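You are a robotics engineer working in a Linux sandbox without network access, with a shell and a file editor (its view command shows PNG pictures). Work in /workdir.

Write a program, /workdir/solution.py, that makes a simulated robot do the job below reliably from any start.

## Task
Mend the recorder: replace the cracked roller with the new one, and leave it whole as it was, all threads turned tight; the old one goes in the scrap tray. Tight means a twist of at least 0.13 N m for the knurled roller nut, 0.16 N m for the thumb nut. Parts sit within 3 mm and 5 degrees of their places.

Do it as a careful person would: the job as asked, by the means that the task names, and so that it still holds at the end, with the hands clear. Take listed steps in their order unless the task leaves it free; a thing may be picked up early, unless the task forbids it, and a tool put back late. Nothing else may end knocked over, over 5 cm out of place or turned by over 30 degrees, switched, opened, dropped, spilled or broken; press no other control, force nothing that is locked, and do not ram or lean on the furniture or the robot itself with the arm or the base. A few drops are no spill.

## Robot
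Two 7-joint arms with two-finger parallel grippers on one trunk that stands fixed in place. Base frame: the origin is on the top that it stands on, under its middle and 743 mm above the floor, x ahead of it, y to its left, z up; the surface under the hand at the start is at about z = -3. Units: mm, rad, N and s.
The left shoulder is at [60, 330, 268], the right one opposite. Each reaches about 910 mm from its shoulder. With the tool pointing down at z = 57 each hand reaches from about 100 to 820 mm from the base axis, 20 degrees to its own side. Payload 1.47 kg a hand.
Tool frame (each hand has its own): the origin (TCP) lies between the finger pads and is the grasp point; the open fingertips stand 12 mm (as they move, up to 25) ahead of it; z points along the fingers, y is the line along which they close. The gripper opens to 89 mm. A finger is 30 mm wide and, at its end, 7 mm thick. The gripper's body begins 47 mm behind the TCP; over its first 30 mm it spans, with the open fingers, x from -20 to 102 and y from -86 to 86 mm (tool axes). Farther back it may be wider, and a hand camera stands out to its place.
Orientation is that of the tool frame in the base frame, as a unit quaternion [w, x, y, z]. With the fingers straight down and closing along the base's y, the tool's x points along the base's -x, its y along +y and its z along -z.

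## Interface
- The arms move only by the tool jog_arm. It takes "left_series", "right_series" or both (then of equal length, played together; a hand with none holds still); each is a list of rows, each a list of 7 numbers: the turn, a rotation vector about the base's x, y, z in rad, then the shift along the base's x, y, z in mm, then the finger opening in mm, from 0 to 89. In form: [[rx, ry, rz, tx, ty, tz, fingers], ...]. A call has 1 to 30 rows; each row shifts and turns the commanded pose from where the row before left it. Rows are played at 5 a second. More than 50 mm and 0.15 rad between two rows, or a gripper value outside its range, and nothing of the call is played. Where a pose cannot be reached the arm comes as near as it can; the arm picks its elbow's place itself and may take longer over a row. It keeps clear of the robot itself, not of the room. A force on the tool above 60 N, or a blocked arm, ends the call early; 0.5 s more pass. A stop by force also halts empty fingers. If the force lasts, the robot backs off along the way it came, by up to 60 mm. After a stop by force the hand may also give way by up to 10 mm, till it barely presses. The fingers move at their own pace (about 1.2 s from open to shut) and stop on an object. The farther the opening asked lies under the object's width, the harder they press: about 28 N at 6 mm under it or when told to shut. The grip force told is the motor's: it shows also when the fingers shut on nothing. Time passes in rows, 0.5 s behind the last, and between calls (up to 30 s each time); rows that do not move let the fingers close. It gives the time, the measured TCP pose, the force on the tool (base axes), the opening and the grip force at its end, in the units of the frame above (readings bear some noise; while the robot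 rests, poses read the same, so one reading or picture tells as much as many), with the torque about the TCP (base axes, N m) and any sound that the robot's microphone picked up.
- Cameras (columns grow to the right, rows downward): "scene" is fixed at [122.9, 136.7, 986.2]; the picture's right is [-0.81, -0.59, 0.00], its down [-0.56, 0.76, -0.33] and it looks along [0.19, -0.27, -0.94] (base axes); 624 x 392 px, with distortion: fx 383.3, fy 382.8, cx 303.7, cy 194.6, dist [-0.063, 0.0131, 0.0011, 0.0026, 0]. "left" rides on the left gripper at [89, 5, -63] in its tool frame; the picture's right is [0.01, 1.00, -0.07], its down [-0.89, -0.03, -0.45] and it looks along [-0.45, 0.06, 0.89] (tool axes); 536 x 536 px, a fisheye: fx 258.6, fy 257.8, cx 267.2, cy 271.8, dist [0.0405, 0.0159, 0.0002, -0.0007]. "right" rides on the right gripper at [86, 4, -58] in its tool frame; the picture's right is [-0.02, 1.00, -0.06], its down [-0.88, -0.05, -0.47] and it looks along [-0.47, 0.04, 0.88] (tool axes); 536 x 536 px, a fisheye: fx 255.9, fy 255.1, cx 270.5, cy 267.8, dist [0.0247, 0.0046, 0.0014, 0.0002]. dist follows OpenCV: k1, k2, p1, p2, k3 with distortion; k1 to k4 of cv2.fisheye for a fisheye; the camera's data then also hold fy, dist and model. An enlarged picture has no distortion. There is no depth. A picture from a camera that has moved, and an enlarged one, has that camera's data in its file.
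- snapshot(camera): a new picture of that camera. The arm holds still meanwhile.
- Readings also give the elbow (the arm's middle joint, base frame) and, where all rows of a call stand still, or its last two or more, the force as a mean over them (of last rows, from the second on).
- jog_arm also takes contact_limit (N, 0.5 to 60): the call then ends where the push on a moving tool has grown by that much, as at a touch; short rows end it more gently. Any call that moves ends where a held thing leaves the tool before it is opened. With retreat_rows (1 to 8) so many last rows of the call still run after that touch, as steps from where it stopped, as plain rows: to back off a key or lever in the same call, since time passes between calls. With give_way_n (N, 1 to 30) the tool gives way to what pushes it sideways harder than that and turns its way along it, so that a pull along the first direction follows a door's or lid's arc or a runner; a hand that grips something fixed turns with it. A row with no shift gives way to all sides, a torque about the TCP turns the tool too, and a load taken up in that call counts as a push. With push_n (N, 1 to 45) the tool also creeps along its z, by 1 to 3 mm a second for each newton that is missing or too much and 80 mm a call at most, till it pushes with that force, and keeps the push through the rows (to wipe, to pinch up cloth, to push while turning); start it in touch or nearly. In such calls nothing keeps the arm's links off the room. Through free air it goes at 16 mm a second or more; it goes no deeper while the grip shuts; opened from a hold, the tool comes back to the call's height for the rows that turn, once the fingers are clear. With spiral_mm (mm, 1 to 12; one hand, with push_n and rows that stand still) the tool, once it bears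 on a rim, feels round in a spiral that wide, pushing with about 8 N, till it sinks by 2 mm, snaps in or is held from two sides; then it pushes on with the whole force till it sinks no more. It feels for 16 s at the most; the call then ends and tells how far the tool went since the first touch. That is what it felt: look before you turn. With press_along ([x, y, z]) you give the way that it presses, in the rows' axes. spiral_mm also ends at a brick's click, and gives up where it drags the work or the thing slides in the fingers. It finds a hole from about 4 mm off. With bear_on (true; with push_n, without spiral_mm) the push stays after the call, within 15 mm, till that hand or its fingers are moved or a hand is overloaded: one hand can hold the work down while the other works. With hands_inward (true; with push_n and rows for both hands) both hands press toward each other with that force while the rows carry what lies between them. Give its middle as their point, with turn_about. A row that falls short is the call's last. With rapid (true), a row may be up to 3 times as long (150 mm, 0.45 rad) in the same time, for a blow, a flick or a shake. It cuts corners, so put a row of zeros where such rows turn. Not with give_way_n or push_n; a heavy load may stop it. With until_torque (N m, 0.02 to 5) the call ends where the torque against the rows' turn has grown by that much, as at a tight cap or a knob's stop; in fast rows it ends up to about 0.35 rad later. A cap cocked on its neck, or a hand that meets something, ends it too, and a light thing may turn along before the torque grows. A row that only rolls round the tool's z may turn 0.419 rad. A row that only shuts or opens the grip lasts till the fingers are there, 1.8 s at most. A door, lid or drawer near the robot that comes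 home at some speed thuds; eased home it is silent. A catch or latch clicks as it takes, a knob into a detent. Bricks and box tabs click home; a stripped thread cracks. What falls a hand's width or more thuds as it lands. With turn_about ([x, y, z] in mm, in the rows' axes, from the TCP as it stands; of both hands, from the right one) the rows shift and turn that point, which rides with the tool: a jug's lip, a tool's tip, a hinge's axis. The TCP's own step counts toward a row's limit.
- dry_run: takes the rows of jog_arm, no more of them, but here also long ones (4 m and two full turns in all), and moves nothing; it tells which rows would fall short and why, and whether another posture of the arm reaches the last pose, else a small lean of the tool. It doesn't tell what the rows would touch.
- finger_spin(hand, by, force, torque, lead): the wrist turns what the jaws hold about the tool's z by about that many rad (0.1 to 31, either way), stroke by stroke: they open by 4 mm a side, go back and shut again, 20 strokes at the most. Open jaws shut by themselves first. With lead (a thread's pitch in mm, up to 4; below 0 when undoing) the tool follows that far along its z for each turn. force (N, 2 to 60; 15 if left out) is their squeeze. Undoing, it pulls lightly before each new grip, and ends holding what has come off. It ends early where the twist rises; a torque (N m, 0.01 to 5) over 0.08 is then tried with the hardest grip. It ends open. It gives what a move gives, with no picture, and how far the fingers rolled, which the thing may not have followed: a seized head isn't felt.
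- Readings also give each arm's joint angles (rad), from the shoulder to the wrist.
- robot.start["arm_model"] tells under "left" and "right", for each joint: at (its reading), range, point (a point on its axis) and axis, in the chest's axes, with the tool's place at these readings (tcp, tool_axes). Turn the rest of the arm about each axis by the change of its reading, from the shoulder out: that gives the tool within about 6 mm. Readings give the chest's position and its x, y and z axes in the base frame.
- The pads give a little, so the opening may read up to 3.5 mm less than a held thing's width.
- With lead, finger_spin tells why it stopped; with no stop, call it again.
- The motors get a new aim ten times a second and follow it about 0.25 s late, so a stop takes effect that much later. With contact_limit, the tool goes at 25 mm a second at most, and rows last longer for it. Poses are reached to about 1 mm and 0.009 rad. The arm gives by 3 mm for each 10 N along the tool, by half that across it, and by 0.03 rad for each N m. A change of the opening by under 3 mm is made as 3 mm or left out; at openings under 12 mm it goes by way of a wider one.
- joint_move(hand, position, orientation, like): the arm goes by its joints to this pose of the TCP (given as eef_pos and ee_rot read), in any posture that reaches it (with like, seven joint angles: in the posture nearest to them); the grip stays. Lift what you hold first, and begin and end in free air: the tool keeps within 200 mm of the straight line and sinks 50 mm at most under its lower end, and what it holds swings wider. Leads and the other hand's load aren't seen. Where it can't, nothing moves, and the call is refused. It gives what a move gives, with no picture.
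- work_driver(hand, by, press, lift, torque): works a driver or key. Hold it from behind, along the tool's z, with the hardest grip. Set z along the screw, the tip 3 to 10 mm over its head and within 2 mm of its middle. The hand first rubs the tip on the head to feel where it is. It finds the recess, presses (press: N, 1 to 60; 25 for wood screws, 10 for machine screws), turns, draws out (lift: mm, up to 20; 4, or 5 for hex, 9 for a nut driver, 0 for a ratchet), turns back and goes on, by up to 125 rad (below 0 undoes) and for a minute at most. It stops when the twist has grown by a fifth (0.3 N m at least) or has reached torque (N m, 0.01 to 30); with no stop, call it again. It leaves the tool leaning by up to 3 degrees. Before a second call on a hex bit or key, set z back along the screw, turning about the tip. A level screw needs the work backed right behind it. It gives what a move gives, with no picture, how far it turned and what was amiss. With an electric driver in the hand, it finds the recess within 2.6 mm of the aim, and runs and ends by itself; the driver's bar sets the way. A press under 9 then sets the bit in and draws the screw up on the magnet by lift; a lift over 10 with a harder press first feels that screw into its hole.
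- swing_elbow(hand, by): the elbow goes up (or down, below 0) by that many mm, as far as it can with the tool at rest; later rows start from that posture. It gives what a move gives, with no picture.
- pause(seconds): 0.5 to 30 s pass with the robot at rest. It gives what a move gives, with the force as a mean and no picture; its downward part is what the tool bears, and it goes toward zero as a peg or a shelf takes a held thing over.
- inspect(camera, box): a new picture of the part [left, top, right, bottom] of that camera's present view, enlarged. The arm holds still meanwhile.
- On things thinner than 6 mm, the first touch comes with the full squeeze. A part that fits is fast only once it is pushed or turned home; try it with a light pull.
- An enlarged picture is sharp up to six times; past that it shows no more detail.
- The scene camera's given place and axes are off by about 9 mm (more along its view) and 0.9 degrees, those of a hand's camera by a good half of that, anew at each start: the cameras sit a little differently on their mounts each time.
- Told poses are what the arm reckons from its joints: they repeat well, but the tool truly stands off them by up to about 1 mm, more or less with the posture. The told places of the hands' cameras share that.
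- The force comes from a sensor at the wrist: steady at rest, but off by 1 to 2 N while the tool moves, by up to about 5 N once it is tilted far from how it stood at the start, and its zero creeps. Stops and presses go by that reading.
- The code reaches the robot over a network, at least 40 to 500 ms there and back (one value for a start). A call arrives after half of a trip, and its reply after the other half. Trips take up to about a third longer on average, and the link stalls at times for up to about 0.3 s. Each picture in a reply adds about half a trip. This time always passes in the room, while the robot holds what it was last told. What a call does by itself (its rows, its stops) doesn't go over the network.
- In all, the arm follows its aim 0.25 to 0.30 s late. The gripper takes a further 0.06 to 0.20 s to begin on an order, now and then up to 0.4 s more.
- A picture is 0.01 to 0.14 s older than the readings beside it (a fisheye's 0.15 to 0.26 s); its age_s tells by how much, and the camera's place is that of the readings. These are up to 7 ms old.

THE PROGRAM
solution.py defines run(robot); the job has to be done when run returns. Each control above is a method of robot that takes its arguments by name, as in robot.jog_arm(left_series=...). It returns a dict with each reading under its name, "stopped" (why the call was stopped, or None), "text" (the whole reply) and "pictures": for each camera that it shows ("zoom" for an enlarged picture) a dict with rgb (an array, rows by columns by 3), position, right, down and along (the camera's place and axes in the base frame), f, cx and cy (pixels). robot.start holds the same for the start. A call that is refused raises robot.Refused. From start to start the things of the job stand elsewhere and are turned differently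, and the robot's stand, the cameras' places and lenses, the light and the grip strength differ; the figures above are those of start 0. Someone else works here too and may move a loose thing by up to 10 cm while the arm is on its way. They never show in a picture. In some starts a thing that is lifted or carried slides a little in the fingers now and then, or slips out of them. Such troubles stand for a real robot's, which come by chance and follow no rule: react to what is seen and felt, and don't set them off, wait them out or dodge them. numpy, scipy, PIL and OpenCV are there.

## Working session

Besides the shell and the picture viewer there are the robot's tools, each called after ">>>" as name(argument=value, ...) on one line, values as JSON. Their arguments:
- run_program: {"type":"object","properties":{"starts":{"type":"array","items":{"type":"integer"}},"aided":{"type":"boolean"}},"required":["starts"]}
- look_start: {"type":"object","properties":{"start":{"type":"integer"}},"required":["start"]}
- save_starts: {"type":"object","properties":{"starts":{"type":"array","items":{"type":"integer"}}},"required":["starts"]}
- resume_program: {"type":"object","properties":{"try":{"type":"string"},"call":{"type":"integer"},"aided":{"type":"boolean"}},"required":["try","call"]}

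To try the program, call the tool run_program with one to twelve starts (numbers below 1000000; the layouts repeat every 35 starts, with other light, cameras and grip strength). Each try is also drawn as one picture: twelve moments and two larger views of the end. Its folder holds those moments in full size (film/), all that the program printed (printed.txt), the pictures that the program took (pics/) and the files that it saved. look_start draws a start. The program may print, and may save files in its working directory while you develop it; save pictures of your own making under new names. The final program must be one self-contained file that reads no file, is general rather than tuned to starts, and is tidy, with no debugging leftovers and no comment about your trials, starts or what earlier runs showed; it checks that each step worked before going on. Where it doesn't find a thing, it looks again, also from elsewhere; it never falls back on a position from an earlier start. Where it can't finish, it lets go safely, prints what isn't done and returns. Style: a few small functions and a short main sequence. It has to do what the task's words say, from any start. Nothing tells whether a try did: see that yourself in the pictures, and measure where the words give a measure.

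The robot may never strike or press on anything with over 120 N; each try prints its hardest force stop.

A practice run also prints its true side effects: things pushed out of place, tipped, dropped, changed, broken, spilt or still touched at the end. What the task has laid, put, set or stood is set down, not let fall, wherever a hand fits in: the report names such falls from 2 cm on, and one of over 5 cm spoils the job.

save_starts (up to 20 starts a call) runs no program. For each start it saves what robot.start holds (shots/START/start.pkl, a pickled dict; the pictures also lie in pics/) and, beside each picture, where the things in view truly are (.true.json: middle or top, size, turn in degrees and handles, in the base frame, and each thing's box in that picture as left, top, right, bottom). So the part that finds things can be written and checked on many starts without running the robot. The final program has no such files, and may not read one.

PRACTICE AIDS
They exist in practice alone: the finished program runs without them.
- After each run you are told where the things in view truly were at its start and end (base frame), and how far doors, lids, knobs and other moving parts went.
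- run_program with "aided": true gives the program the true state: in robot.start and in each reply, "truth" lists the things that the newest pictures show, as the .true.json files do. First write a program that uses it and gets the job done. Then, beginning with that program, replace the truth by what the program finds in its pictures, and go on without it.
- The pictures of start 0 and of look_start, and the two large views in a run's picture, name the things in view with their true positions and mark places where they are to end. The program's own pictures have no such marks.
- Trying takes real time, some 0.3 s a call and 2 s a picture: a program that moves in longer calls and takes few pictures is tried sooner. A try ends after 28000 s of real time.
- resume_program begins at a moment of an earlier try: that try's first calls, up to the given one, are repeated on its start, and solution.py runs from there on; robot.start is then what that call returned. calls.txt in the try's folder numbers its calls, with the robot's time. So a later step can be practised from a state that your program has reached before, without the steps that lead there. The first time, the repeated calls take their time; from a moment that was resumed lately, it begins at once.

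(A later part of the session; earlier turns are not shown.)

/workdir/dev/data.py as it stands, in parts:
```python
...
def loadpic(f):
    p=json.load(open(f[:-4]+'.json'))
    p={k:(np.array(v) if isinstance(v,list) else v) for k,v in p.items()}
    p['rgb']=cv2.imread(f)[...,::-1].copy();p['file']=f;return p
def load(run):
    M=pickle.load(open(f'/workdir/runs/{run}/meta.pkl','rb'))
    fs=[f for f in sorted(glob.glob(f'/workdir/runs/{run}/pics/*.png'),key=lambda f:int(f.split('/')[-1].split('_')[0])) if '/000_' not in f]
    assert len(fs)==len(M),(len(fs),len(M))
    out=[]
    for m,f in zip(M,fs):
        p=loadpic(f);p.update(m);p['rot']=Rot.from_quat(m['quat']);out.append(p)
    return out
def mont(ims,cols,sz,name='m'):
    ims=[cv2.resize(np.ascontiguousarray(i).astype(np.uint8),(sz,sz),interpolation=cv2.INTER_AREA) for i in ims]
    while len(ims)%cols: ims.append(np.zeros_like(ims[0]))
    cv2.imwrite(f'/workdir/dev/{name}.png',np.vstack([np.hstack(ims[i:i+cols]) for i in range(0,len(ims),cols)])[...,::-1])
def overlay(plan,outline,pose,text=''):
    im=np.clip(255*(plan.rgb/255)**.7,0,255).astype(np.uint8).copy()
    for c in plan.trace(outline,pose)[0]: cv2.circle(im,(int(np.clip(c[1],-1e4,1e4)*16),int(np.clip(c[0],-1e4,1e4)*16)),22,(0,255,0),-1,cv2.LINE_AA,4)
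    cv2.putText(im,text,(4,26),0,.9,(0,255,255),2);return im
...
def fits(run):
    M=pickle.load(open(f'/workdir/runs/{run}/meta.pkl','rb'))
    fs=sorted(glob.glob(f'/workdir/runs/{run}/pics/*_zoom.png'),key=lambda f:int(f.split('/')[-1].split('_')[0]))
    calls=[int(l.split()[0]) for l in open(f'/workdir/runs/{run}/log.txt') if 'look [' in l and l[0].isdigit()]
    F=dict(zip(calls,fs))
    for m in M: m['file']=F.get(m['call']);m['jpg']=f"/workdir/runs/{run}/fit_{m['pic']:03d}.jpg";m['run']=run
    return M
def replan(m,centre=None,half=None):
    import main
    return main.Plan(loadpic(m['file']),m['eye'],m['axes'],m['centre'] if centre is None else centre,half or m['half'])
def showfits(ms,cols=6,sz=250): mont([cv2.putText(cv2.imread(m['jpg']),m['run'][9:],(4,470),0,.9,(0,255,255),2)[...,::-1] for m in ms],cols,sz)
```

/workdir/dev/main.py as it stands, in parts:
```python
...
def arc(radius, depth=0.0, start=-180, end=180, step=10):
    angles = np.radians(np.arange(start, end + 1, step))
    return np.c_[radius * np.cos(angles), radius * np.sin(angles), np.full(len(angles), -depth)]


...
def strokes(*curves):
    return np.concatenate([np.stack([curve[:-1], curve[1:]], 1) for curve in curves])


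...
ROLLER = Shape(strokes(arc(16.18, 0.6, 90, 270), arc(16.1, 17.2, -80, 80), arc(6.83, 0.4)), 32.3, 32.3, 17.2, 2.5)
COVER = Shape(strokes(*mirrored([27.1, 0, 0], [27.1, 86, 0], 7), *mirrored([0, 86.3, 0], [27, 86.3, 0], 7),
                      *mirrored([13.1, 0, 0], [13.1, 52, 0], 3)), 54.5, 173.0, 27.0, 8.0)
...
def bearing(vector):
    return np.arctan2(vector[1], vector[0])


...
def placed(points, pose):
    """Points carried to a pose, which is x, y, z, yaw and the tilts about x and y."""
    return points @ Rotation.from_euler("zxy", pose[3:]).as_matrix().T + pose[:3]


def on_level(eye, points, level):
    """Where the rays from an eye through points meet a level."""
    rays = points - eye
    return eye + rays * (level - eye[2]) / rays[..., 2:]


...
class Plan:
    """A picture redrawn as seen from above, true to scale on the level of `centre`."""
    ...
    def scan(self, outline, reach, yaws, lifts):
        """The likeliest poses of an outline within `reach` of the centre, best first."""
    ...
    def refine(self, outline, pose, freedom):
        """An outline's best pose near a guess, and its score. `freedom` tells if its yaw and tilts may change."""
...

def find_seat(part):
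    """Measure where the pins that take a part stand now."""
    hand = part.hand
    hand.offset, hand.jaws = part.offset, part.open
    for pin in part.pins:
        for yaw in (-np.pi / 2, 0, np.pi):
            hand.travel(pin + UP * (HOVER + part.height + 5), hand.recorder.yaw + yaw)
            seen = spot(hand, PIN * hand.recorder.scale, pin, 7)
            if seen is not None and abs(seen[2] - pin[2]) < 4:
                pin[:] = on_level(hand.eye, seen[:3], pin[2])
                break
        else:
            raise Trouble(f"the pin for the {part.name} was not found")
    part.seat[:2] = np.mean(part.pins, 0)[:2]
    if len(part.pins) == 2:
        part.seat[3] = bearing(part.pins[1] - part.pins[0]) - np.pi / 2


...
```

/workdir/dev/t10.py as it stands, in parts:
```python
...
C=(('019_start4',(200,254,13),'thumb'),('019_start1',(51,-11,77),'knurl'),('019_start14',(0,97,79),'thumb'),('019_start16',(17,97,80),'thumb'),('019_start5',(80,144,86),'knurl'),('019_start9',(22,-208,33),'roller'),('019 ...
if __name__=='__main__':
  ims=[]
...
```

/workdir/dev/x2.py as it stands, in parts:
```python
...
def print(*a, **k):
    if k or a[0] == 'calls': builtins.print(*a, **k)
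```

```bash
cd /workdir && cat dev/data.py; cat dev/dr.py; python3 dev/dr.py 023 | grep -v " True " | cut -c1-200; ls runs/023_start3 | grep -v fit_; ls runs/023_start3/pics | head -5; ls runs/023_start3/pics | wc -l
```

```text
import pickle,glob,json,cv2,numpy as np
from scipy.spatial.transform import Rotation as Rot
def loadpic(f):
    p=json.load(open(f[:-4]+'.json'))
    p={k:(np.array(v) if isinstance(v,list) else v) for k,v in p.items()}
    p['rgb']=cv2.imread(f)[...,::-1].copy();p['file']=f;return p
def load(run):
    M=pickle.load(open(f'/workdir/runs/{run}/meta.pkl','rb'))
    fs=[f for f in sorted(glob.glob(f'/workdir/runs/{run}/pics/*.png'),key=lambda f:int(f.split('/')[-1].split('_')[0])) if '/000_' not in f]
    assert len(fs)==len(M),(len(fs),len(M))
    out=[]
    for m,f in zip(M,fs):
        p=loadpic(f);p.update(m);p['rot']=Rot.from_quat(m['quat']);out.append(p)
    return out
def mont(ims,cols,sz,name='m'):
    ims=[cv2.resize(np.ascontiguousarray(i).astype(np.uint8),(sz,sz),interpolation=cv2.INTER_AREA) for i in ims]
    while len(ims)%cols: ims.append(np.zeros_like(ims[0]))
    cv2.imwrite(f'/workdir/dev/{name}.png',np.vstack([np.hstack(ims[i:i+cols]) for i in range(0,len(ims),cols)])[...,::-1])
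def overlay(plan,outline,pose,text=''):
    im=np.clip(255*(plan.rgb/255)**.7,0,255).astype(np.uint8).copy()
    for c in plan.trace(outline,pose)[0]: cv2.circle(im,(int(np.clip(c[1],-1e4,1e4)*16),int(np.clip(c[0],-1e4,1e4)*16)),22,(0,255,0),-1,cv2.LINE_AA,4)
    cv2.putText(im,text,(4,26),0,.9,(0,255,255),2);return im
def cam(p,fix):
    return p['position']+p['rot'].apply(fix[:3]),Rot.from_rotvec(p['rot'].apply(fix[3:])).apply([p['right'],p['down'],p['along']])
def rdmap(items,rs,ds,a0,a1):
    """mean edge score of arcs over (radius, depth); items = (plan, pose, k)"""
    from see import strokes,arc,ndimage
    S=np.zeros((len(ds),len(rs)))
    for pl,pose,k in items:
        f=pl.edges(pl.blur);u=strokes(arc(1,0,a0,a1))
        for i,d in enumerate(ds):
            o=(u[None]*rs[:,None,None,None]-[0,0,d]).reshape(-1,2,3)*k
            c,dr=pl.trace(o,pose);S[i]+=(ndimage.map_coordinates(f,c.T,order=1)/dr).real.reshape(len(rs),-1).mean(1)
    S/=len(items)
    pk=np.argwhere((S==ndimage.maximum_filter(S,7))&(S>.3))
    return sorted([(round(float(S[i,j]),2),round(float(rs[j]),2),round(float(ds[i]),2)) for i,j in pk],reverse=True)[:8]
def pinhole(p,at,fov=100,n=900):
    import coarse
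    a=np.array(at)-p['position'];a/=np.linalg.norm(a);r=np.cross(p['down'],a);r/=np.linalg.norm(r);d=np.cross(a,r);f=n/2/np.tan(np.radians(fov/2))
    v,u=np.indices((n,n));P=p['position']+100*(a+((u-n/2)/f)[...,None]*r+((v-n/2)/f)[...,None]*d)
    return dict(p,rgb=cv2.remap(p['rgb'],coarse.project(p,P).astype(np.float32),None,cv2.INTER_CUBIC),right=r,down=d,along=a,f=f,cx=n/2,cy=n/2)
def fits(run):
    M=pickle.load(open(f'/workdir/runs/{run}/meta.pkl','rb'))
    fs=sorted(glob.glob(f'/workdir/runs/{run}/pics/*_zoom.png'),key=lambda f:int(f.split('/')[-1].split('_')[0]))
    calls=[int(l.split()[0]) for l in open(f'/workdir/runs/{run}/log.txt') if 'look [' in l and l[0].isdigit()]
    F=dict(zip(calls,fs))
    for m in M: m['file']=F.get(m['call']);m['jpg']=f"/workdir/runs/{run}/fit_{m['pic']:03d}.jpg";m['run']=run
    return M
def replan(m,centre=None,half=None):
    import main
    return main.Plan(loadpic(m['file']),m['eye'],m['axes'],m['centre'] if centre is None else centre,half or m['half'])
def showfits(ms,cols=6,sz=250): mont([cv2.putText(cv2.imread(m['jpg']),m['run'][9:],(4,470),0,.9,(0,255,255),2)[...,::-1] for m in ms],cols,sz)
import glob,sys,re
for run in sorted(glob.glob(f'/workdir/runs/{sys.argv[1]}*')):
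    tr=[];head=''
    for l in open(run+'/log.txt'):
        if l.startswith('====='):
            if tr[:-1] or tr and tr[-1]!='S': print(run.split('start')[1],head,'|',*tr)
            tr=[];head=re.sub(r' call','',l[6:].strip().replace('drill ','').replace(', ',','))
        if l.startswith('TROUBLE'): tr.append(next((v for k,v in (('slipped','S'),('get down','blk'),('turned over','TIP'),('not found','NF'),('missed','miss'),('did not get','reach'),('sticks','stk')) if k in l),l[8:40]))
        if l.startswith('Traceback'): print('CRASH')
        if l.startswith('RESULT'): print(run.split('start')[1],head,'|',*tr,'|',*re.search(r'(True|False) (\d+)',l).groups(),re.findall(r'\], (\d+)\)',l));tr=[]
0 head cover 456 u 0.79 lean 0.0 [([69,210,53],28)] | miss NF NF NF blk blk blk blk blk blk blk blk | False 1052 ['28']
11 head cover 326 u 0.63 lean 0.0 [([61,186,64],37)] | reach reach reach reach reach reach reach blk reach reach reach reach | False 243 ['36']
11 take_off roller nut 468 t 748.7 | reach S
19 roller nut 527 u 0.13 lean 0.0 [([115,9,76],90)] | blk blk blk blk blk blk blk blk blk blk reach blk | False 260 ['90']
19 washer 765 u 0.30 lean 0.6 [([-40,131,80],90)] | NF NF NF NF NF NF NF NF NF NF NF NF | False 1503 ['90']
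CRASH
26 head cover 341 u 0.63 lean 0.0 [([42,189,63],34)] | NF NF NF NF NF NF NF NF NF NF NF NF | False 2124 ['34']
3 head cover 384 u 0.20 lean 0.0 [([11,66,100],59)] | NF blk reach reach blk blk blk blk blk blk blk blk | False 474 ['90']
3 washer 877 u 0.42 lean 0.3 [([60,134,76],34)] | reach reach reach reach reach reach NF reach reach reach reach reach | False 513 ['34']
CRASH
33 washer 577 u 0.49 lean 0.2 [([85,173,12],126)] | NF NF reach NF NF NF NF NF reach NF NF NF | False 948 []
5 roller nut 353 u 0.72 lean 0.0 [([120,202,5],0)] | reach reach reach reach reach reach reach reach reach reach reach reach | False 178 ['0']
6 cracked roller 988 u 0.79 lean 0.3 [([-211,-183,4],90)] | blk blk blk blk blk blk blk blk blk blk blk blk | False 250 []
9 take_off left thumb nut 289 t 534.7 | S S TIP TIP S
calls.txt
film
film.png
log.txt
meta.pkl
pics
printed.txt
solution.py
000_left.json
000_left.png
000_right.json
000_right.png
000_scene.json
954
```

```bash
cd /workdir/dev && cat > c1.py <<'E'
from data import *
ims=[]
for s in (0,11,26,3):
    M=[m for m in fits(f'023_start{s}') if m['part']=='head cover' and 'identify' in m['where']]
    print(s,len(M),[(m['call'],round(m['score'],2)) for m in M[:6]])
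    run=f'023_start{s}'
    fs=sorted(glob.glob(f'/workdir/runs/{run}/pics/*_zoom.png'),key=lambda f:int(f.split('/')[-1].split('_')[0]))
    L=[l for l in open(f'/workdir/runs/{run}/log.txt') if 'look [' in l and l[0].isdigit()]
    c0=int([l for l in open(f'/workdir/runs/{run}/log.txt') if l.startswith('===== drill head')][0].split()[5])
    F=[(int(l.split()[0]),f) for l,f in zip(L,fs) if int(l.split()[0])>c0 and 'candidates' in l][:2]
    print(F)
    ims+= [loadpic(f)['rgb'] for c,f in F]
mont(ims,4,380)
E
python3 c1.py
```

```text
0 214 [(461, np.float64(0.43)), (464, np.float64(0.35)), (467, np.float64(0.37)), (469, np.float64(0.42)), (472, np.float64(0.34)), (475, np.float64(0.38))]
[(459, '/workdir/runs/023_start0/pics/510_zoom.png'), (481, '/workdir/runs/023_start0/pics/533_zoom.png')]
11 34 [(331, np.float64(0.49)), (334, np.float64(0.28)), (337, np.float64(0.44)), (340, np.float64(0.4)), (343, np.float64(0.38)), (345, np.float64(0.55))]
[(329, '/workdir/runs/023_start11/pics/372_zoom.png'), (357, '/workdir/runs/023_start11/pics/403_zoom.png')]
26 502 [(346, np.float64(0.32)), (348, np.float64(0.33)), (350, np.float64(0.21)), (352, np.float64(0.28)), (354, np.float64(0.29)), (356, np.float64(0.26))]
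[(344, '/workdir/runs/023_start26/pics/392_zoom.png'), (358, '/workdir/runs/023_start26/pics/407_zoom.png')]
3 85 [(389, np.float64(0.38)), (391, np.float64(0.39)), (393, np.float64(0.38)), (395, np.float64(0.33)), (397, np.float64(0.37)), (399, np.float64(0.4))]
[(387, '/workdir/runs/023_start3/pics/433_zoom.png'), (401, '/workdir/runs/023_start3/pics/447_zoom.png')]
```

View /workdir/dev/m.png

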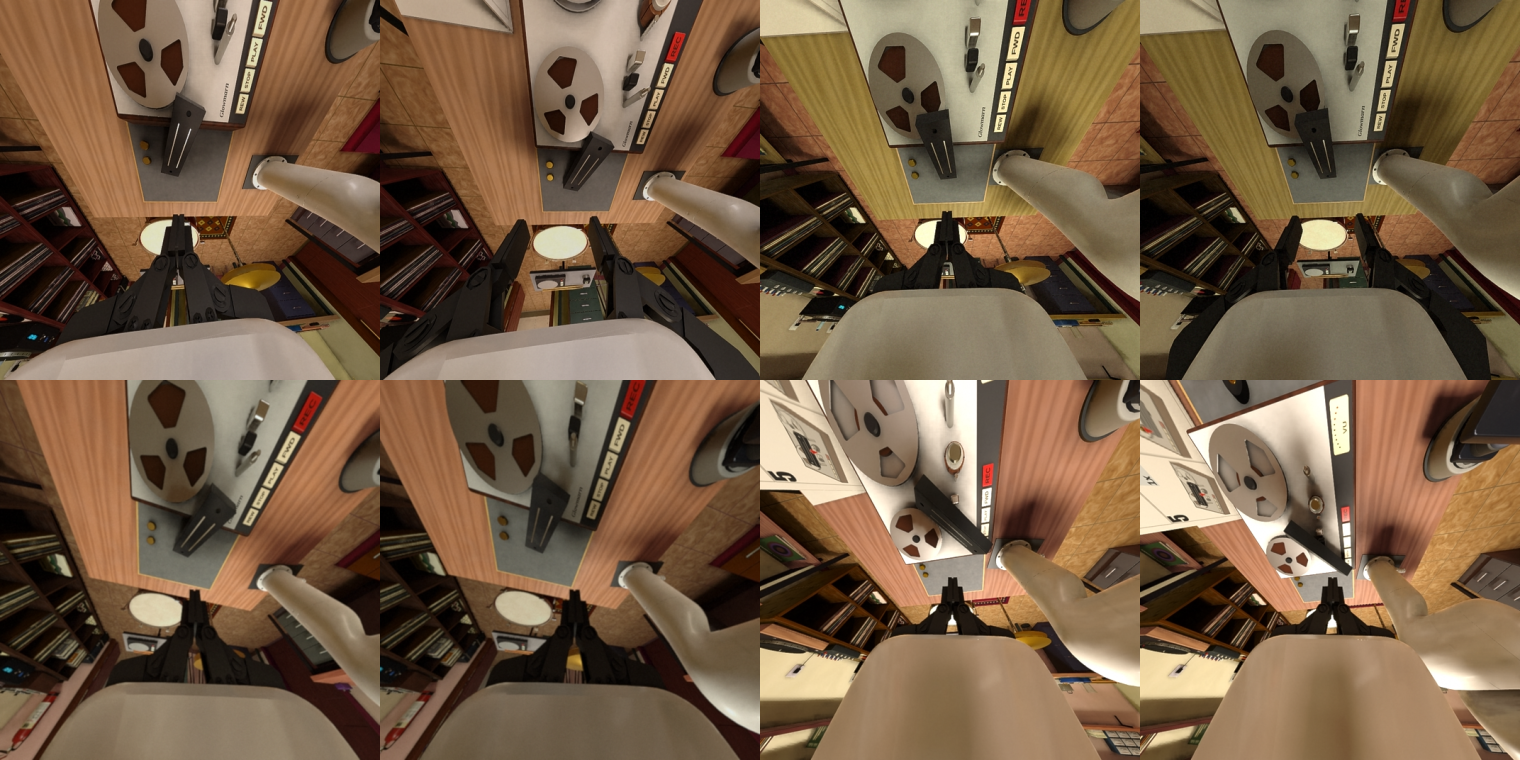

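```bash
cd /workdir/dev && cat > c2.py <<'E'
from data import *
from main import *
import time
np.set_printoptions(precision=1,suppress=True,linewidth=200)
SL=placed(COVER.outline,np.r_[0,0,0,0,-0.55,0])
ims=[]
for s,f,at in ((0,510,(69,210)),(11,372,(61,186)),(26,392,(42,189)),(26,407,(42,189))):
    run=f'023_start{s}'
    l=[l for l in open(f'/workdir/runs/{run}/log.txt') if l.startswith('CAL left')][0]
    import re
    v=[np.array(x.split(),float) for x in re.findall(r'\[([^\]]*)\]',l)];k=float(l.split()[-1]);rp=v[2]
    p=loadpic(f'/workdir/runs/{run}/pics/{f}_zoom.png')
    c=placed(np.r_[at,27]*k,rp)+[15,-20,0]
    plan=Plan(p,p['position'],np.array([p['right'],p['down'],p['along']]),c,275)
    t=time.time()
    g=plan.scan(SL*k,130,np.radians(np.arange(-90,91,1.5)),np.array([-4,27,67,80,115.9])*k)
    print(s,p['rgb'].shape,'t%.1f'%(time.time()-t),c)
    for q in g[:3]:
        r,sc=plan.refine(SL*k,q,(1,1,1));print('  ',q[:3],np.degrees(q[3]),'->',r[:3],np.degrees(r[3:]),round(sc,2))
        ims.append(overlay(plan,SL*k,q,'%d %.2f'%(s,sc)))
mont(ims,6,260)
E
python3 c2.py
```

```text
0 (536, 536, 3) t5.5 [403.2 221.   35.5]
   [294.2 117.5  62.5] -3.0000000000000004 -> [297.7 117.6  66.2] [-0.6  2.2 -6.1] 0.21
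   [280.4 110.5  31.5] -3.0000000000000004 -> [285.6 117.   44.4] [-3.7 -0.8  3.6] 0.24
   [387.4 234.5  62.5] -24.000000000000004 -> [387.9 235.1  61.5] [-24.3   7.1   0.3] 0.47
11 (536, 536, 3) t5.2 [303.9 246.7  36.6]
   [292.7 280.5  64.4] 6.000000000000001 -> [292.2 282.4  89.4] [ 5.7 -4.9  2.1] 0.7
   [294.1 264.1 105.7] 7.499999999999999 -> [293.6 268.4 101.6] [4.7 1.  5.8] 0.5
   [210.2 183.5  64.4] 0.0 -> [197.8 181.2  48.4] [ 0.2 -1.   4.8] 0.31
26 (536, 536, 3) t5.4 [408.6 134.3  38.4]
   [455.2  74.   34.3] 70.5 -> [455.8  73.8  44. ] [75.7  0.   2.4] 0.31
   [454.1  74.   34.3] 72.0 -> [452.8  74.8  24.9] [73.2 -3.7  1.9] 0.44
   [456.4  74.   34.3] 69.0 -> [454.2  74.7  45.9] [73.3 -2.3  1.6] 0.3
26 (536, 536, 3) t5.5 [408.6 134.3  38.4]
   [396.6 162.6  66. ] -34.5 -> [392.5 160.4  89.1] [-28.   -5.5  -7.1] 0.62
   [399.7 161.6  66. ] -29.999999999999996 -> [392.5 160.4  89.2] [-28.1  -5.4  -7. ] 0.62
   [396.6 162.6  66. ] -36.0 -> [392.5 160.4  89.2] [-28.1  -5.5  -7. ] 0.62
```

View /workdir/dev/m.png

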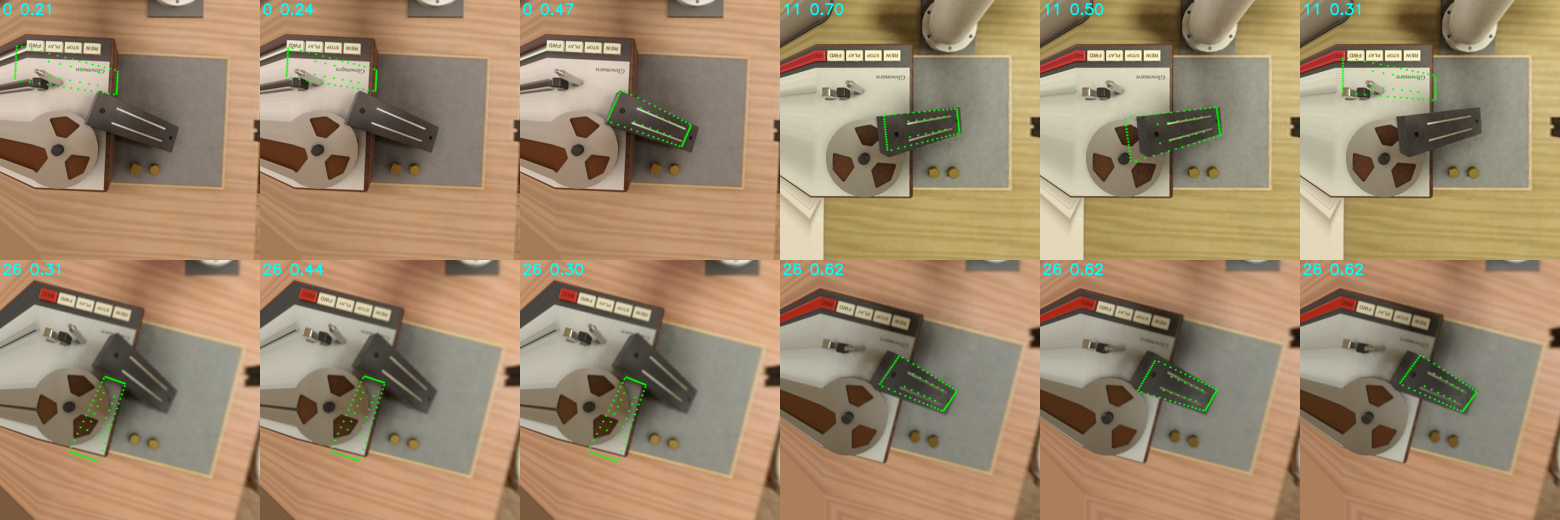

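```bash
cd /workdir/dev && cat > c3.py <<'E'
import pickle,glob,numpy as np,collections
D=collections.defaultdict(list)
for f in glob.glob('/workdir/runs/02[0-3]*/meta.pkl'):
    for m in pickle.load(open(f,'rb')):
        if not m['part'] or 'look_closely' not in m['where']: continue
        key=m['part'].replace('left ','').replace('right ','')
        T=[t for t in m['truth'] if key in t['name'] and 'centre' in t]
        if not T: continue
        t=min(T,key=lambda t:np.linalg.norm(np.array(t['centre'][:2])-m['pose'][:2]))
        d=np.linalg.norm(np.array(t['centre'][:2])-m['pose'][:2])
        D[key,'true' if d<4 else 'false', int(round(t['tilt']/45)*45) if d<4 else 0].append(m['score'])
for k in sorted(D): print(k,len(D[k]),np.percentile(D[k],[0,5,25,50,75,95,100]).round(2))
E
python3 c3.py
```

```text
('cracked roller', 'false', 0) 16 [0.47 0.48 0.5  0.52 0.56 0.63 0.69]
('cracked roller', 'true', 0) 51 [0.43 0.45 0.53 0.63 0.69 0.73 0.76]
('cracked roller', 'true', 180) 2 [0.77 0.77 0.78 0.78 0.79 0.8  0.8 ]
('head cover', 'false', 0) 95 [0.19 0.24 0.3  0.38 0.43 0.46 0.58]
('head cover', 'true', 0) 68 [0.54 0.57 0.65 0.71 0.74 0.79 0.81]
('head cover', 'true', 45) 1 [0.35 0.35 0.35 0.35 0.35 0.35 0.35]
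('new roller', 'false', 0) 1 [0.84 0.84 0.84 0.84 0.84 0.84 0.84]
('new roller', 'true', 0) 47 [0.67 0.7  0.78 0.85 0.88 0.9  0.92]
('new roller', 'true', 180) 4 [0.8  0.8  0.82 0.85 0.89 0.9  0.9 ]
('roller nut', 'false', 0) 17 [0.39 0.4  0.42 0.43 0.45 0.49 0.59]
('roller nut', 'true', 0) 118 [0.47 0.69 0.76 0.79 0.82 0.86 0.91]
('roller nut', 'true', 90) 6 [0.37 0.38 0.42 0.47 0.48 0.55 0.58]
('roller nut', 'true', 180) 6 [0.48 0.49 0.55 0.59 0.59 0.6  0.6 ]
('thumb nut', 'false', 0) 5 [0.32 0.38 0.62 0.67 0.76 0.79 0.8 ]
('thumb nut', 'true', 0) 256 [0.57 0.74 0.79 0.82 0.84 0.86 0.88]
('thumb nut', 'true', 90) 10 [0.58 0.59 0.62 0.64 0.67 0.69 0.69]
('thumb nut', 'true', 180) 9 [0.54 0.54 0.55 0.6  0.62 0.68 0.69]
('washer', 'false', 0) 6 [0.21 0.21 0.23 0.24 0.26 0.66 0.79]
('washer', 'true', 0) 83 [0.7  0.79 0.82 0.84 0.86 0.88 0.91]
('washer', 'true', 45) 6 [0.19 0.19 0.21 0.23 0.25 0.28 0.29]
('washer', 'true', 180) 1 [0.65 0.65 0.65 0.65 0.65 0.65 0.65]
```

```bash
cd /workdir/dev && cat > c4.py <<'E'
from data import *
A=[]
for d in sorted(glob.glob('/workdir/runs/0[12]*/meta.pkl')):
    run=d.split('/')[-2]
    if int(run[:3])<17: continue
    for m in fits(run):
        if m['part']=='cracked roller' and 'look_closely' in m['where']: A.append(m)
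for key in ('set_down','pick_up'):
    B=sorted([m for m in A if key in m['where']],key=lambda m:m['score'])
    print(key,len(B),np.round([m['score'] for m in B],2)[:24])
B=sorted([m for m in A if 'set_down' in m['where']],key=lambda m:m['score'])[:6]+sorted([m for m in A if 'pick_up' in m['where']],key=lambda m:m['score'])[:6]
showfits(B)
E
python3 c4.py
```

```text
set_down 35 [0.58 0.58 0.59 0.6  0.6  0.63 0.63 0.65 0.66 0.66 0.66 0.67 0.67 0.67
 0.67 0.68 0.69 0.69 0.69 0.69 0.7  0.7  0.7  0.7 ]
pick_up 60 [0.43 0.44 0.44 0.45 0.46 0.46 0.47 0.47 0.49 0.49 0.49 0.5  0.5  0.5
 0.5  0.51 0.51 0.51 0.51 0.52 0.52 0.52 0.52 0.52]
```

View /workdir/dev/m.png

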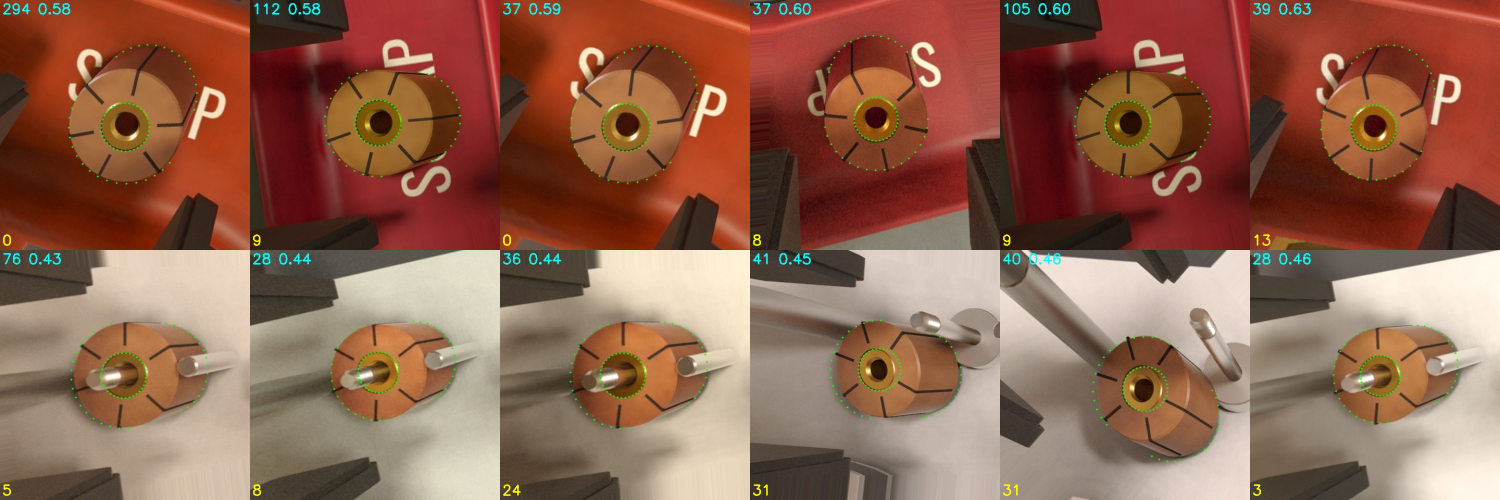

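```bash
cd /workdir/dev && cat > c5.py <<'E'
from data import *
from main import *
from multiprocessing import Pool
np.set_printoptions(precision=2,suppress=True,linewidth=200)
A=[]
for d in sorted(glob.glob('/workdir/runs/0[12]*/meta.pkl')):
    run=d.split('/')[-2]
    if int(run[:3])<17: continue
    F=[m for m in fits(run) if m['part']=='cracked roller' and 'look_closely' in m['where']]
    if F: F[0]['kind']='pin';A.append(F[0])
    for m in F[1:]:
        if 'set_down' in m['where']: m['kind']='tray';A.append(m)
fl=[np.linspace([0,y,-2],[0,y,-16],5) for y in (16.3,-16.3)]
O={'cur':ROLLER.outline,
 'full+hub':strokes(arc(16.18,.6,90,270),arc(15.8,.2,-80,80),arc(16.1,17.2,-80,80),arc(6.83,.4,step=20)),
 'nohub':strokes(arc(16.18,.6,90,270),arc(16.1,17.2,-80,80)),
 'halfhub':strokes(arc(16.18,.6,90,270,5),arc(16.1,17.2,-80,80),arc(6.83,.4,step=20)),
 'halfhub+fl':strokes(arc(16.18,.6,90,270,5),arc(16.1,17.2,-80,80),arc(6.83,.4,step=20),*fl),
 'nearhub':strokes(arc(16.18,.6,90,270,5),arc(16.1,17.2,-80,80),arc(6.83,.4,-140,140)),
}
def job(m):
    cv2.setNumThreads(1);pl=replan(m);out=[]
    for n,o in O.items():
        o=o*m['k'];g=pl.scan(o,10,[bearing(m['eye']-m['centre'])],range(-8,9,4))
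        p,s=pl.refine(o,g[0],(0,0,0)) if g else (np.zeros(6),0);out.append(np.r_[s,(on_level(m['eye'],p[:3],m['centre'][2])-m['centre'])[:2],p[2]-m['centre'][2]])
    return out
if __name__=='__main__':
    R=np.array(Pool(8).map(job,A));kind=np.array([m['kind'] for m in A])
    for k in ('pin','tray'):
        for i,n in enumerate(O): r=R[kind==k,i];print(k,n,len(r),np.percentile(r[:,0],[0,10,50,100]),'dz',np.percentile(r[:,3],[0,10,50,90,100]),'dxy',np.percentile(np.hypot(r[:,1],r[:,2]),[50,100]))
E
python3 c5.py
```

```text
pin cur 35 [0.43 0.46 0.54 0.59] dz [-1.14 -0.9  -0.48  1.7   4.2 ] dxy [0.78 1.83]
pin full+hub 35 [0.42 0.45 0.49 0.54] dz [0.98 1.18 1.53 1.92 2.29] dxy [0.59 1.76]
pin nohub 35 [0.42 0.47 0.51 0.65] dz [-0.98 -0.57  1.53  2.4   3.26] dxy [0.56 1.98]
pin halfhub 35 [0.46 0.52 0.55 0.63] dz [-1.22 -1.09 -0.67 -0.12  0.69] dxy [0.65 1.79]
pin halfhub+fl 35 [0.48 0.52 0.56 0.64] dz [-1.26 -0.93 -0.49  0.    0.36] dxy [0.69 1.8 ]
pin nearhub 35 [0.54 0.58 0.61 0.67] dz [-1.32 -1.12 -0.72 -0.21  0.19] dxy [0.69 1.79]
tray cur 35 [0.58 0.6  0.69 0.84] dz [-1.49 -1.16  0.45  1.78  2.39] dxy [0.94 3.91]
tray full+hub 35 [0.48 0.53 0.56 0.69] dz [-1.29 -1.07  1.28  2.75  3.94] dxy [1.05 3.68]
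tray nohub 35 [0.61 0.64 0.71 0.86] dz [-1.55 -1.24  0.23  1.59  1.86] dxy [1.03 3.88]
tray halfhub 35 [0.62 0.65 0.69 0.82] dz [-1.49 -1.28  0.15  1.37  1.79] dxy [1.   3.88]
tray halfhub+fl 35 [0.63 0.64 0.68 0.81] dz [-1.48 -1.2   0.11  1.55  1.85] dxy [0.99 3.88]
tray nearhub 35 [0.59 0.64 0.67 0.85] dz [-1.59 -1.41  0.19  1.42  1.73] dxy [0.97 3.88]
```

```bash
cd /workdir/dev && cat > c6.py <<'E'
from data import *
from main import *
from multiprocessing import Pool
import collections
np.set_printoptions(precision=2,suppress=True,linewidth=200)
A=[];D=collections.defaultdict(list)
for d in sorted(glob.glob('/workdir/runs/0[12]*/meta.pkl')):
    run=d.split('/')[-2]
    if not 17<=int(run[:3])<=21: continue
    for m in fits(run):
        w=m['where'].replace('>spot>best_fit','').replace('>seize','')
        if 'identify' not in w: D[m['part'].replace('left ','').replace('right ',''),w,tuple(m['freedom'])[1]].append(m['score'])
        if m['part']=='new roller' and 'find_seat' not in w and m['score']>.45: m['kind']=w+str(m['freedom'][1]);A.append(m)
O={'cur':ROLLER.outline,
 'nearhub':strokes(arc(16.18,.6,90,270,5),arc(16.1,17.2,-80,80),arc(6.83,.4,-140,140)),
}
def job(m):
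    cv2.setNumThreads(1);pl=replan(m);out=[]
    for n,o in O.items():
        o=o*m['k'];g=pl.scan(o,10 if 'identify>b' not in m['where'] else 20,[bearing(m['eye']-m['centre'])],range(-8,9,4))
        p,s=pl.refine(o,g[0],(0,*m['freedom'][1:])) if g else (np.zeros(6),0);out.append(np.r_[s,(on_level(m['eye'],p[:3],m['centre'][2])-m['centre'])[:2],p[2]-m['centre'][2],np.degrees(np.hypot(*p[4:]))])
    return out
if __name__=='__main__':
    for k in sorted(D): print(*k,len(D[k]),np.sort(D[k])[:5],np.median(D[k]).round(2))
    R=np.array(Pool(8).map(job,A));kind=np.array([m['kind'] for m in A])
    for k in set(kind):
        for i,n in enumerate(O): r=R[kind==k,i];print(k,n,len(r),np.percentile(r[:,0],[0,50]),'dz',np.percentile(r[:,3],[0,50,100]),'dxy',np.percentile(np.linalg.norm((r-R[kind==k,0])[:,1:3],axis=1),[50,100]),'tilt',np.percentile(r[:,4],[50,90,100]))
E
python3 c6.py
```

```text
Traceback (most recent call last):
  File "/workdir/dev/c6.py", line 12, in <module>
    if 'identify' not in w: D[m['part'].replace('left ','').replace('right ',''),w,tuple(m['freedom'])[1]].append(m['score'])
                              ^^^^^^^^^^^^^^^^^
AttributeError: 'NoneType' object has no attribute 'replace'
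```

```bash
cd /workdir/dev && sed -i "s/D\[m\['part'\].replace/D[(m['part'] or '').replace/" c6.py && timeout 550 python3 c6.py
```

```text
 calibrate>calibrate 1 48 [0.63 0.64 0.65 0.65 0.67] 0.73
 calibrate>calibrate>spot False 240 [0.51 0.56 0.57 0.59 0.59] 0.72
 get_bearings>calibrate>calibrate>spot False 576 [0.43 0.51 0.51 0.52 0.54] 0.71
 get_bearings>survey>spot False 24 [0.56 0.57 0.6  0.61 0.62] 0.67
 locate>look_closely>spot False 24 [0.73 0.74 0.75 0.79 0.79] 0.82
 survey>spot False 12 [0.56 0.58 0.62 0.64 0.64] 0.65
 survey>spot 1 3 [0.63 0.63 0.69] 0.63
cracked roller scrap>locate>look_closely>spot 1 2 [0.54 0.69] 0.61
cracked roller scrap>pick_up>locate>look_closely>spot False 27 [0.44 0.45 0.46 0.49 0.51] 0.53
cracked roller scrap>pick_up>locate>look_closely>spot 1 2 [0.44 0.46] 0.45
cracked roller scrap>pick_up>locate>search>spot False 341 [0.11 0.12 0.13 0.13 0.15] 0.26
cracked roller scrap>set_down>locate>look_closely>spot False 21 [0.59 0.6  0.63 0.66 0.66] 0.69
head cover put_on>check_hold 1 4 [0.32 0.34 0.56 0.61] 0.45
head cover put_on>check_hold>spot False 26 [0.55 0.56 0.57 0.6  0.6 ] 0.63
head cover put_on>check_hold>spot True 34 [0.49 0.55 0.55 0.57 0.57] 0.64
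head cover put_on>find_seat>spot False 40 [0.58 0.61 0.62 0.63 0.63] 0.7
head cover put_on>find_seat>spot 1 4 [0.45 0.45 0.46 0.46] 0.46
head cover put_on>look_closely>spot False 19 [0.68 0.72 0.72 0.72 0.74] 0.75
head cover put_on>look_closely>spot 1 1 [0.59] 0.59
head cover put_on>pick_up>locate>look_closely>spot False 20 [0.55 0.57 0.57 0.59 0.62] 0.68
head cover put_on>pick_up>locate>look_closely>spot 1 2 [0.47 0.57] 0.52
head cover put_on>pick_up>locate>search>spot False 8 [0.36 0.37 0.41 0.43 0.48] 0.45
head cover put_on>take_off>locate>look_closely>spot 1 2 [0.3  0.45] 0.38
head cover put_on>take_off>locate>spot 1 1 [0.59] 0.59
head cover take_off>locate>look_closely>spot 1 2 [0.57 0.63] 0.6
head cover take_off>pick_up>locate>look_closely>spot False 26 [0.66 0.67 0.67 0.69 0.7 ] 0.74
head cover take_off>pick_up>locate>look_closely>spot 1 7 [0.59 0.62 0.63 0.67 0.69] 0.67
head cover take_off>pick_up>locate>search>spot False 4 [0.33 0.37 0.52 0.73] 0.45
head cover take_off>set_down>locate>look_closely>spot False 25 [0.53 0.54 0.61 0.61 0.61] 0.67
new roller put_on>check_hold 1 2 [0.57 0.74] 0.65
new roller put_on>check_hold>spot False 27 [0.7  0.72 0.73 0.75 0.76] 0.79
new roller put_on>check_hold>spot True 35 [0.67 0.72 0.73 0.74 0.75] 0.79
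new roller put_on>find_seat>spot False 27 [0.61 0.62 0.64 0.66 0.66] 0.68
new roller put_on>find_seat>spot 1 16 [0.35 0.35 0.35 0.35 0.36] 0.37
new roller put_on>look_closely>spot False 21 [0.55 0.67 0.67 0.69 0.69] 0.72
new roller put_on>look_closely>spot 1 1 [0.55] 0.55
new roller put_on>pick_up>locate>look_closely>spot False 27 [0.75 0.75 0.76 0.79 0.79] 0.85
new roller put_on>pick_up>locate>look_closely>spot 1 2 [0.17 0.66] 0.42
new roller put_on>pick_up>locate>search>spot False 42 [0.16 0.17 0.17 0.18 0.18] 0.65
new roller put_on>pick_up>locate>spot 1 1 [0.56] 0.56
roller nut put_on>check_hold 1 4 [0.38 0.49 0.51 0.55] 0.5
roller nut put_on>check_hold>spot False 23 [0.53 0.54 0.54 0.54 0.54] 0.6
roller nut put_on>check_hold>spot True 33 [0.53 0.54 0.55 0.55 0.55] 0.62
roller nut put_on>find_seat>spot False 40 [0.36 0.4  0.41 0.41 0.42] 0.7
roller nut put_on>find_seat>spot 1 2 [0.64 0.64] 0.64
roller nut put_on>look_closely>spot False 19 [0.69 0.72 0.74 0.74 0.75] 0.76
roller nut put_on>look_closely>spot 1 1 [0.76] 0.76
roller nut put_on>pick_up>locate>look_closely>spot False 31 [0.15 0.32 0.36 0.72 0.73] 0.79
roller nut put_on>pick_up>locate>look_closely>spot 1 2 [0.45 0.79] 0.62
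roller nut put_on>pick_up>locate>search>spot False 8 [0.39 0.43 0.44 0.48 0.52] 0.5
roller nut put_on>take_off>locate>look_closely>spot 1 1 [0.47] 0.47
roller nut put_on>take_off>pick_up>locate>look_closely>spot False 9 [0.19 0.23 0.25 0.31 0.32] 0.32
roller nut put_on>take_off>pick_up>locate>search>spot False 22 [0.18 0.19 0.2  0.22 0.23] 0.36
roller nut put_on>take_off>set_down>locate>look_closely>spot False 2 [0.82 0.87] 0.85
roller nut take_off>locate>look_closely>spot 1 2 [0.68 0.79] 0.74
roller nut take_off>pick_up>locate>look_closely>spot False 59 [0.16 0.17 0.18 0.2  0.2 ] 0.49
roller nut take_off>pick_up>locate>look_closely>spot 1 2 [0.77 0.77] 0.77
roller nut take_off>pick_up>locate>search>spot False 123 [0.13 0.13 0.15 0.15 0.15] 0.28
roller nut take_off>set_down>locate>look_closely>spot False 23 [0.75 0.75 0.76 0.77 0.78] 0.8
thumb nut put_on>check_hold 1 4 [0.51 0.51 0.54 0.55] 0.53
thumb nut put_on>check_hold>spot False 48 [0.49 0.53 0.54 0.55 0.55] 0.58
thumb nut put_on>check_hold>spot True 65 [0.51 0.53 0.53 0.53 0.55] 0.61
thumb nut put_on>find_seat>spot False 40 [0.71 0.78 0.79 0.8  0.81] 0.86
thumb nut put_on>find_seat>spot 1 2 [0.55 0.55] 0.55
thumb nut put_on>look_closely>spot False 38 [0.69 0.73 0.73 0.76 0.77] 0.8
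thumb nut put_on>look_closely>spot 1 2 [0.79 0.83] 0.81
thumb nut put_on>pick_up>locate>look_closely>spot False 40 [0.76 0.76 0.76 0.77 0.78] 0.83
thumb nut put_on>pick_up>locate>look_closely>spot 1 2 [0.73 0.75] 0.74
thumb nut put_on>pick_up>locate>search>spot False 4 [0.16 0.18 0.83 0.85] 0.51
thumb nut put_on>take_off>pick_up>locate>look_closely>spot False 1 [0.81] 0.81
thumb nut put_on>take_off>set_down>locate>look_closely>spot False 1 [0.79] 0.79
thumb nut take_off>locate>look_closely>spot 1 6 [0.47 0.72 0.77 0.78 0.8 ] 0.77
thumb nut take_off>pick_up>locate>look_closely>spot False 163 [0.19 0.22 0.25 0.25 0.26] 0.46
thumb nut take_off>pick_up>locate>look_closely>spot 1 6 [0.76 0.78 0.79 0.79 0.81] 0.79
thumb nut take_off>pick_up>locate>search>spot False 492 [0.09 0.11 0.12 0.13 0.13] 0.24
thumb nut take_off>set_down>locate>look_closely>spot False 53 [0.73 0.75 0.75 0.77 0.77] 0.82
washer put_on>check_hold 1 2 [0.53 0.56] 0.55
washer put_on>check_hold>spot False 25 [0.56 0.59 0.59 0.6  0.6 ] 0.64
washer put_on>check_hold>spot True 34 [0.59 0.6  0.6  0.61 0.61] 0.66
washer put_on>find_seat>spot False 30 [0.67 0.73 0.74 0.76 0.76] 0.77
washer put_on>find_seat>spot 1 1 [0.58] 0.58
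washer put_on>look_closely>spot False 20 [0.8  0.81 0.82 0.82 0.83] 0.86
washer put_on>look_closely>spot 1 1 [0.82] 0.82
washer put_on>pick_up>locate>look_closely>spot False 30 [0.53 0.55 0.56 0.6  0.64] 0.81
washer put_on>pick_up>locate>look_closely>spot 1 1 [0.79] 0.79
washer put_on>pick_up>locate>search>spot False 7 [0.22 0.31 0.31 0.36 0.64] 0.36
washer put_on>take_off>pick_up>locate>look_closely>spot False 1 [0.83] 0.83
washer put_on>take_off>set_down>locate>look_closely>spot False 1 [0.8] 0.8
washer take_off>locate>look_closely>spot 1 2 [0.57 0.79] 0.68
washer take_off>pick_up>locate>look_closely>spot False 27 [0.57 0.64 0.78 0.79 0.81] 0.84
washer take_off>pick_up>locate>look_closely>spot 1 2 [0.73 0.8 ] 0.77
washer take_off>pick_up>locate>search>spot False 4 [0.22 0.3  0.55 0.68] 0.43
washer take_off>set_down>locate>look_closely>spot False 23 [0.76 0.77 0.78 0.79 0.79] 0.82multiprocessing.pool.RemoteTraceback: 
"""
Traceback (most recent call last):
  File "/workdir/dev/c6.py", line 21, in job
    p,s=pl.refine(o,g[0],(0,*m['freedom'][1:])) if g else (np.zeros(6),0);out.append(np.r_[s,(on_level(m['eye'],p[:3],m['centre'][2])-m['centre'])[:2],p[2]-m['centre'][2],np.degrees(np.hypot(*p[4:]))])
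        ~~~~~~~~~^^^^^^^^^^^^^^^^^^^^^^^^^^^^^^
  File "/workdir/dev/main.py", line 182, in refine
    best = minimize(misfit, simplex[0], method="Nelder-Mead",
  File "/workdir/dev/main.py", line 177, in misfit
    cells, directions = self.trace(outline, pose + change @ ways)
                                            ~~~~~^~~~~~~~~~~~~~~
ValueError: operands could not be broadcast together with shapes (6,) (9,) 
"""

The above exception was the direct cause of the following exception:

Traceback (most recent call last):
  File "/workdir/dev/c6.py", line 25, in <module>
    R=np.array(Pool(8).map(job,A));kind=np.array([m['kind'] for m in A])
               ~~~~~~~~~~~^^^^^^^
ValueError: operands could not be broadcast together with shapes (6,) (9,) 
```

```bash
cd /workdir/dev && sed -i "s/17<=int/18<=int/; s/    for k in sorted(D): print.*/    pass/; s/m\['score'\]>.45: m/m['score']>.45 and len(m['freedom'])==3 and 'search' not in w: m/" c6.py && timeout 550 python3 c6.py; cat > c7.py <<'E'
from data import *
A=[];B=[]
for d in sorted(glob.glob('/workdir/runs/0[12]*/meta.pkl')):
    run=d.split('/')[-2]
    if not 18<=int(run[:3])<=21: continue
    for m in fits(run):
        if m['part']=='roller nut' and 'find_seat' in m['where']: A.append(m)
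        if m['part']=='washer' and m['where'].startswith('put_on>pick_up') and 'search' not in m['where']: B.append(m)
A.sort(key=lambda m:m['score']);B.sort(key=lambda m:m['score']);print([(m['run'],round(float(m['score']),2)) for m in A[:14]])
showfits(A[:12:2]+B[:6])
E
python3 c7.py
```

```text
put_on>look_closely>spotFalse cur 21 [0.55 0.72] dz [-1.39 -0.72 -0.07] dxy [0. 0.] tilt [0. 0. 0.]
put_on>look_closely>spotFalse nearhub 21 [0.63 0.84] dz [-1.51 -0.9  -0.19] dxy [0.03 0.05] tilt [0. 0. 0.]
put_on>check_hold>spotTrue cur 35 [0.69 0.79] dz [-2.02 -0.69  0.34] dxy [0. 0.] tilt [0.4  0.85 1.04]
put_on>check_hold>spotTrue nearhub 35 [0.64 0.79] dz [-2.3  -0.9   0.17] dxy [0.1  0.57] tilt [0.41 0.69 1.14]
put_on>pick_up>locate>look_closely>spotFalse cur 27 [0.75 0.85] dz [-4.55  0.46  8.82] dxy [0. 0.] tilt [0. 0. 0.]
put_on>pick_up>locate>look_closely>spotFalse nearhub 27 [0.75 0.86] dz [-4.68  0.25  8.62] dxy [0.05 0.09] tilt [0. 0. 0.]
put_on>check_hold>spotFalse cur 27 [0.7  0.79] dz [-1.69 -0.85  0.31] dxy [0. 0.] tilt [0. 0. 0.]
put_on>check_hold>spotFalse nearhub 27 [0.68 0.78] dz [-1.94 -1.03  0.16] dxy [0.09 0.24] tilt [0. 0. 0.]
[('018_start0', 0.36), ('018_start15', 0.4), ('020_start29', 0.41), ('018_start17', 0.41), ('018_start3', 0.42), ('019_start1', 0.45), ('019_start1', 0.45), ('019_start1', 0.46), ('019_start1', 0.46), ('019_start1', 0.46), ('019_start1', 0.47), ('018_start0', 0.55), ('020_start28', 0.61), ('020_start20', 0.64)]
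```

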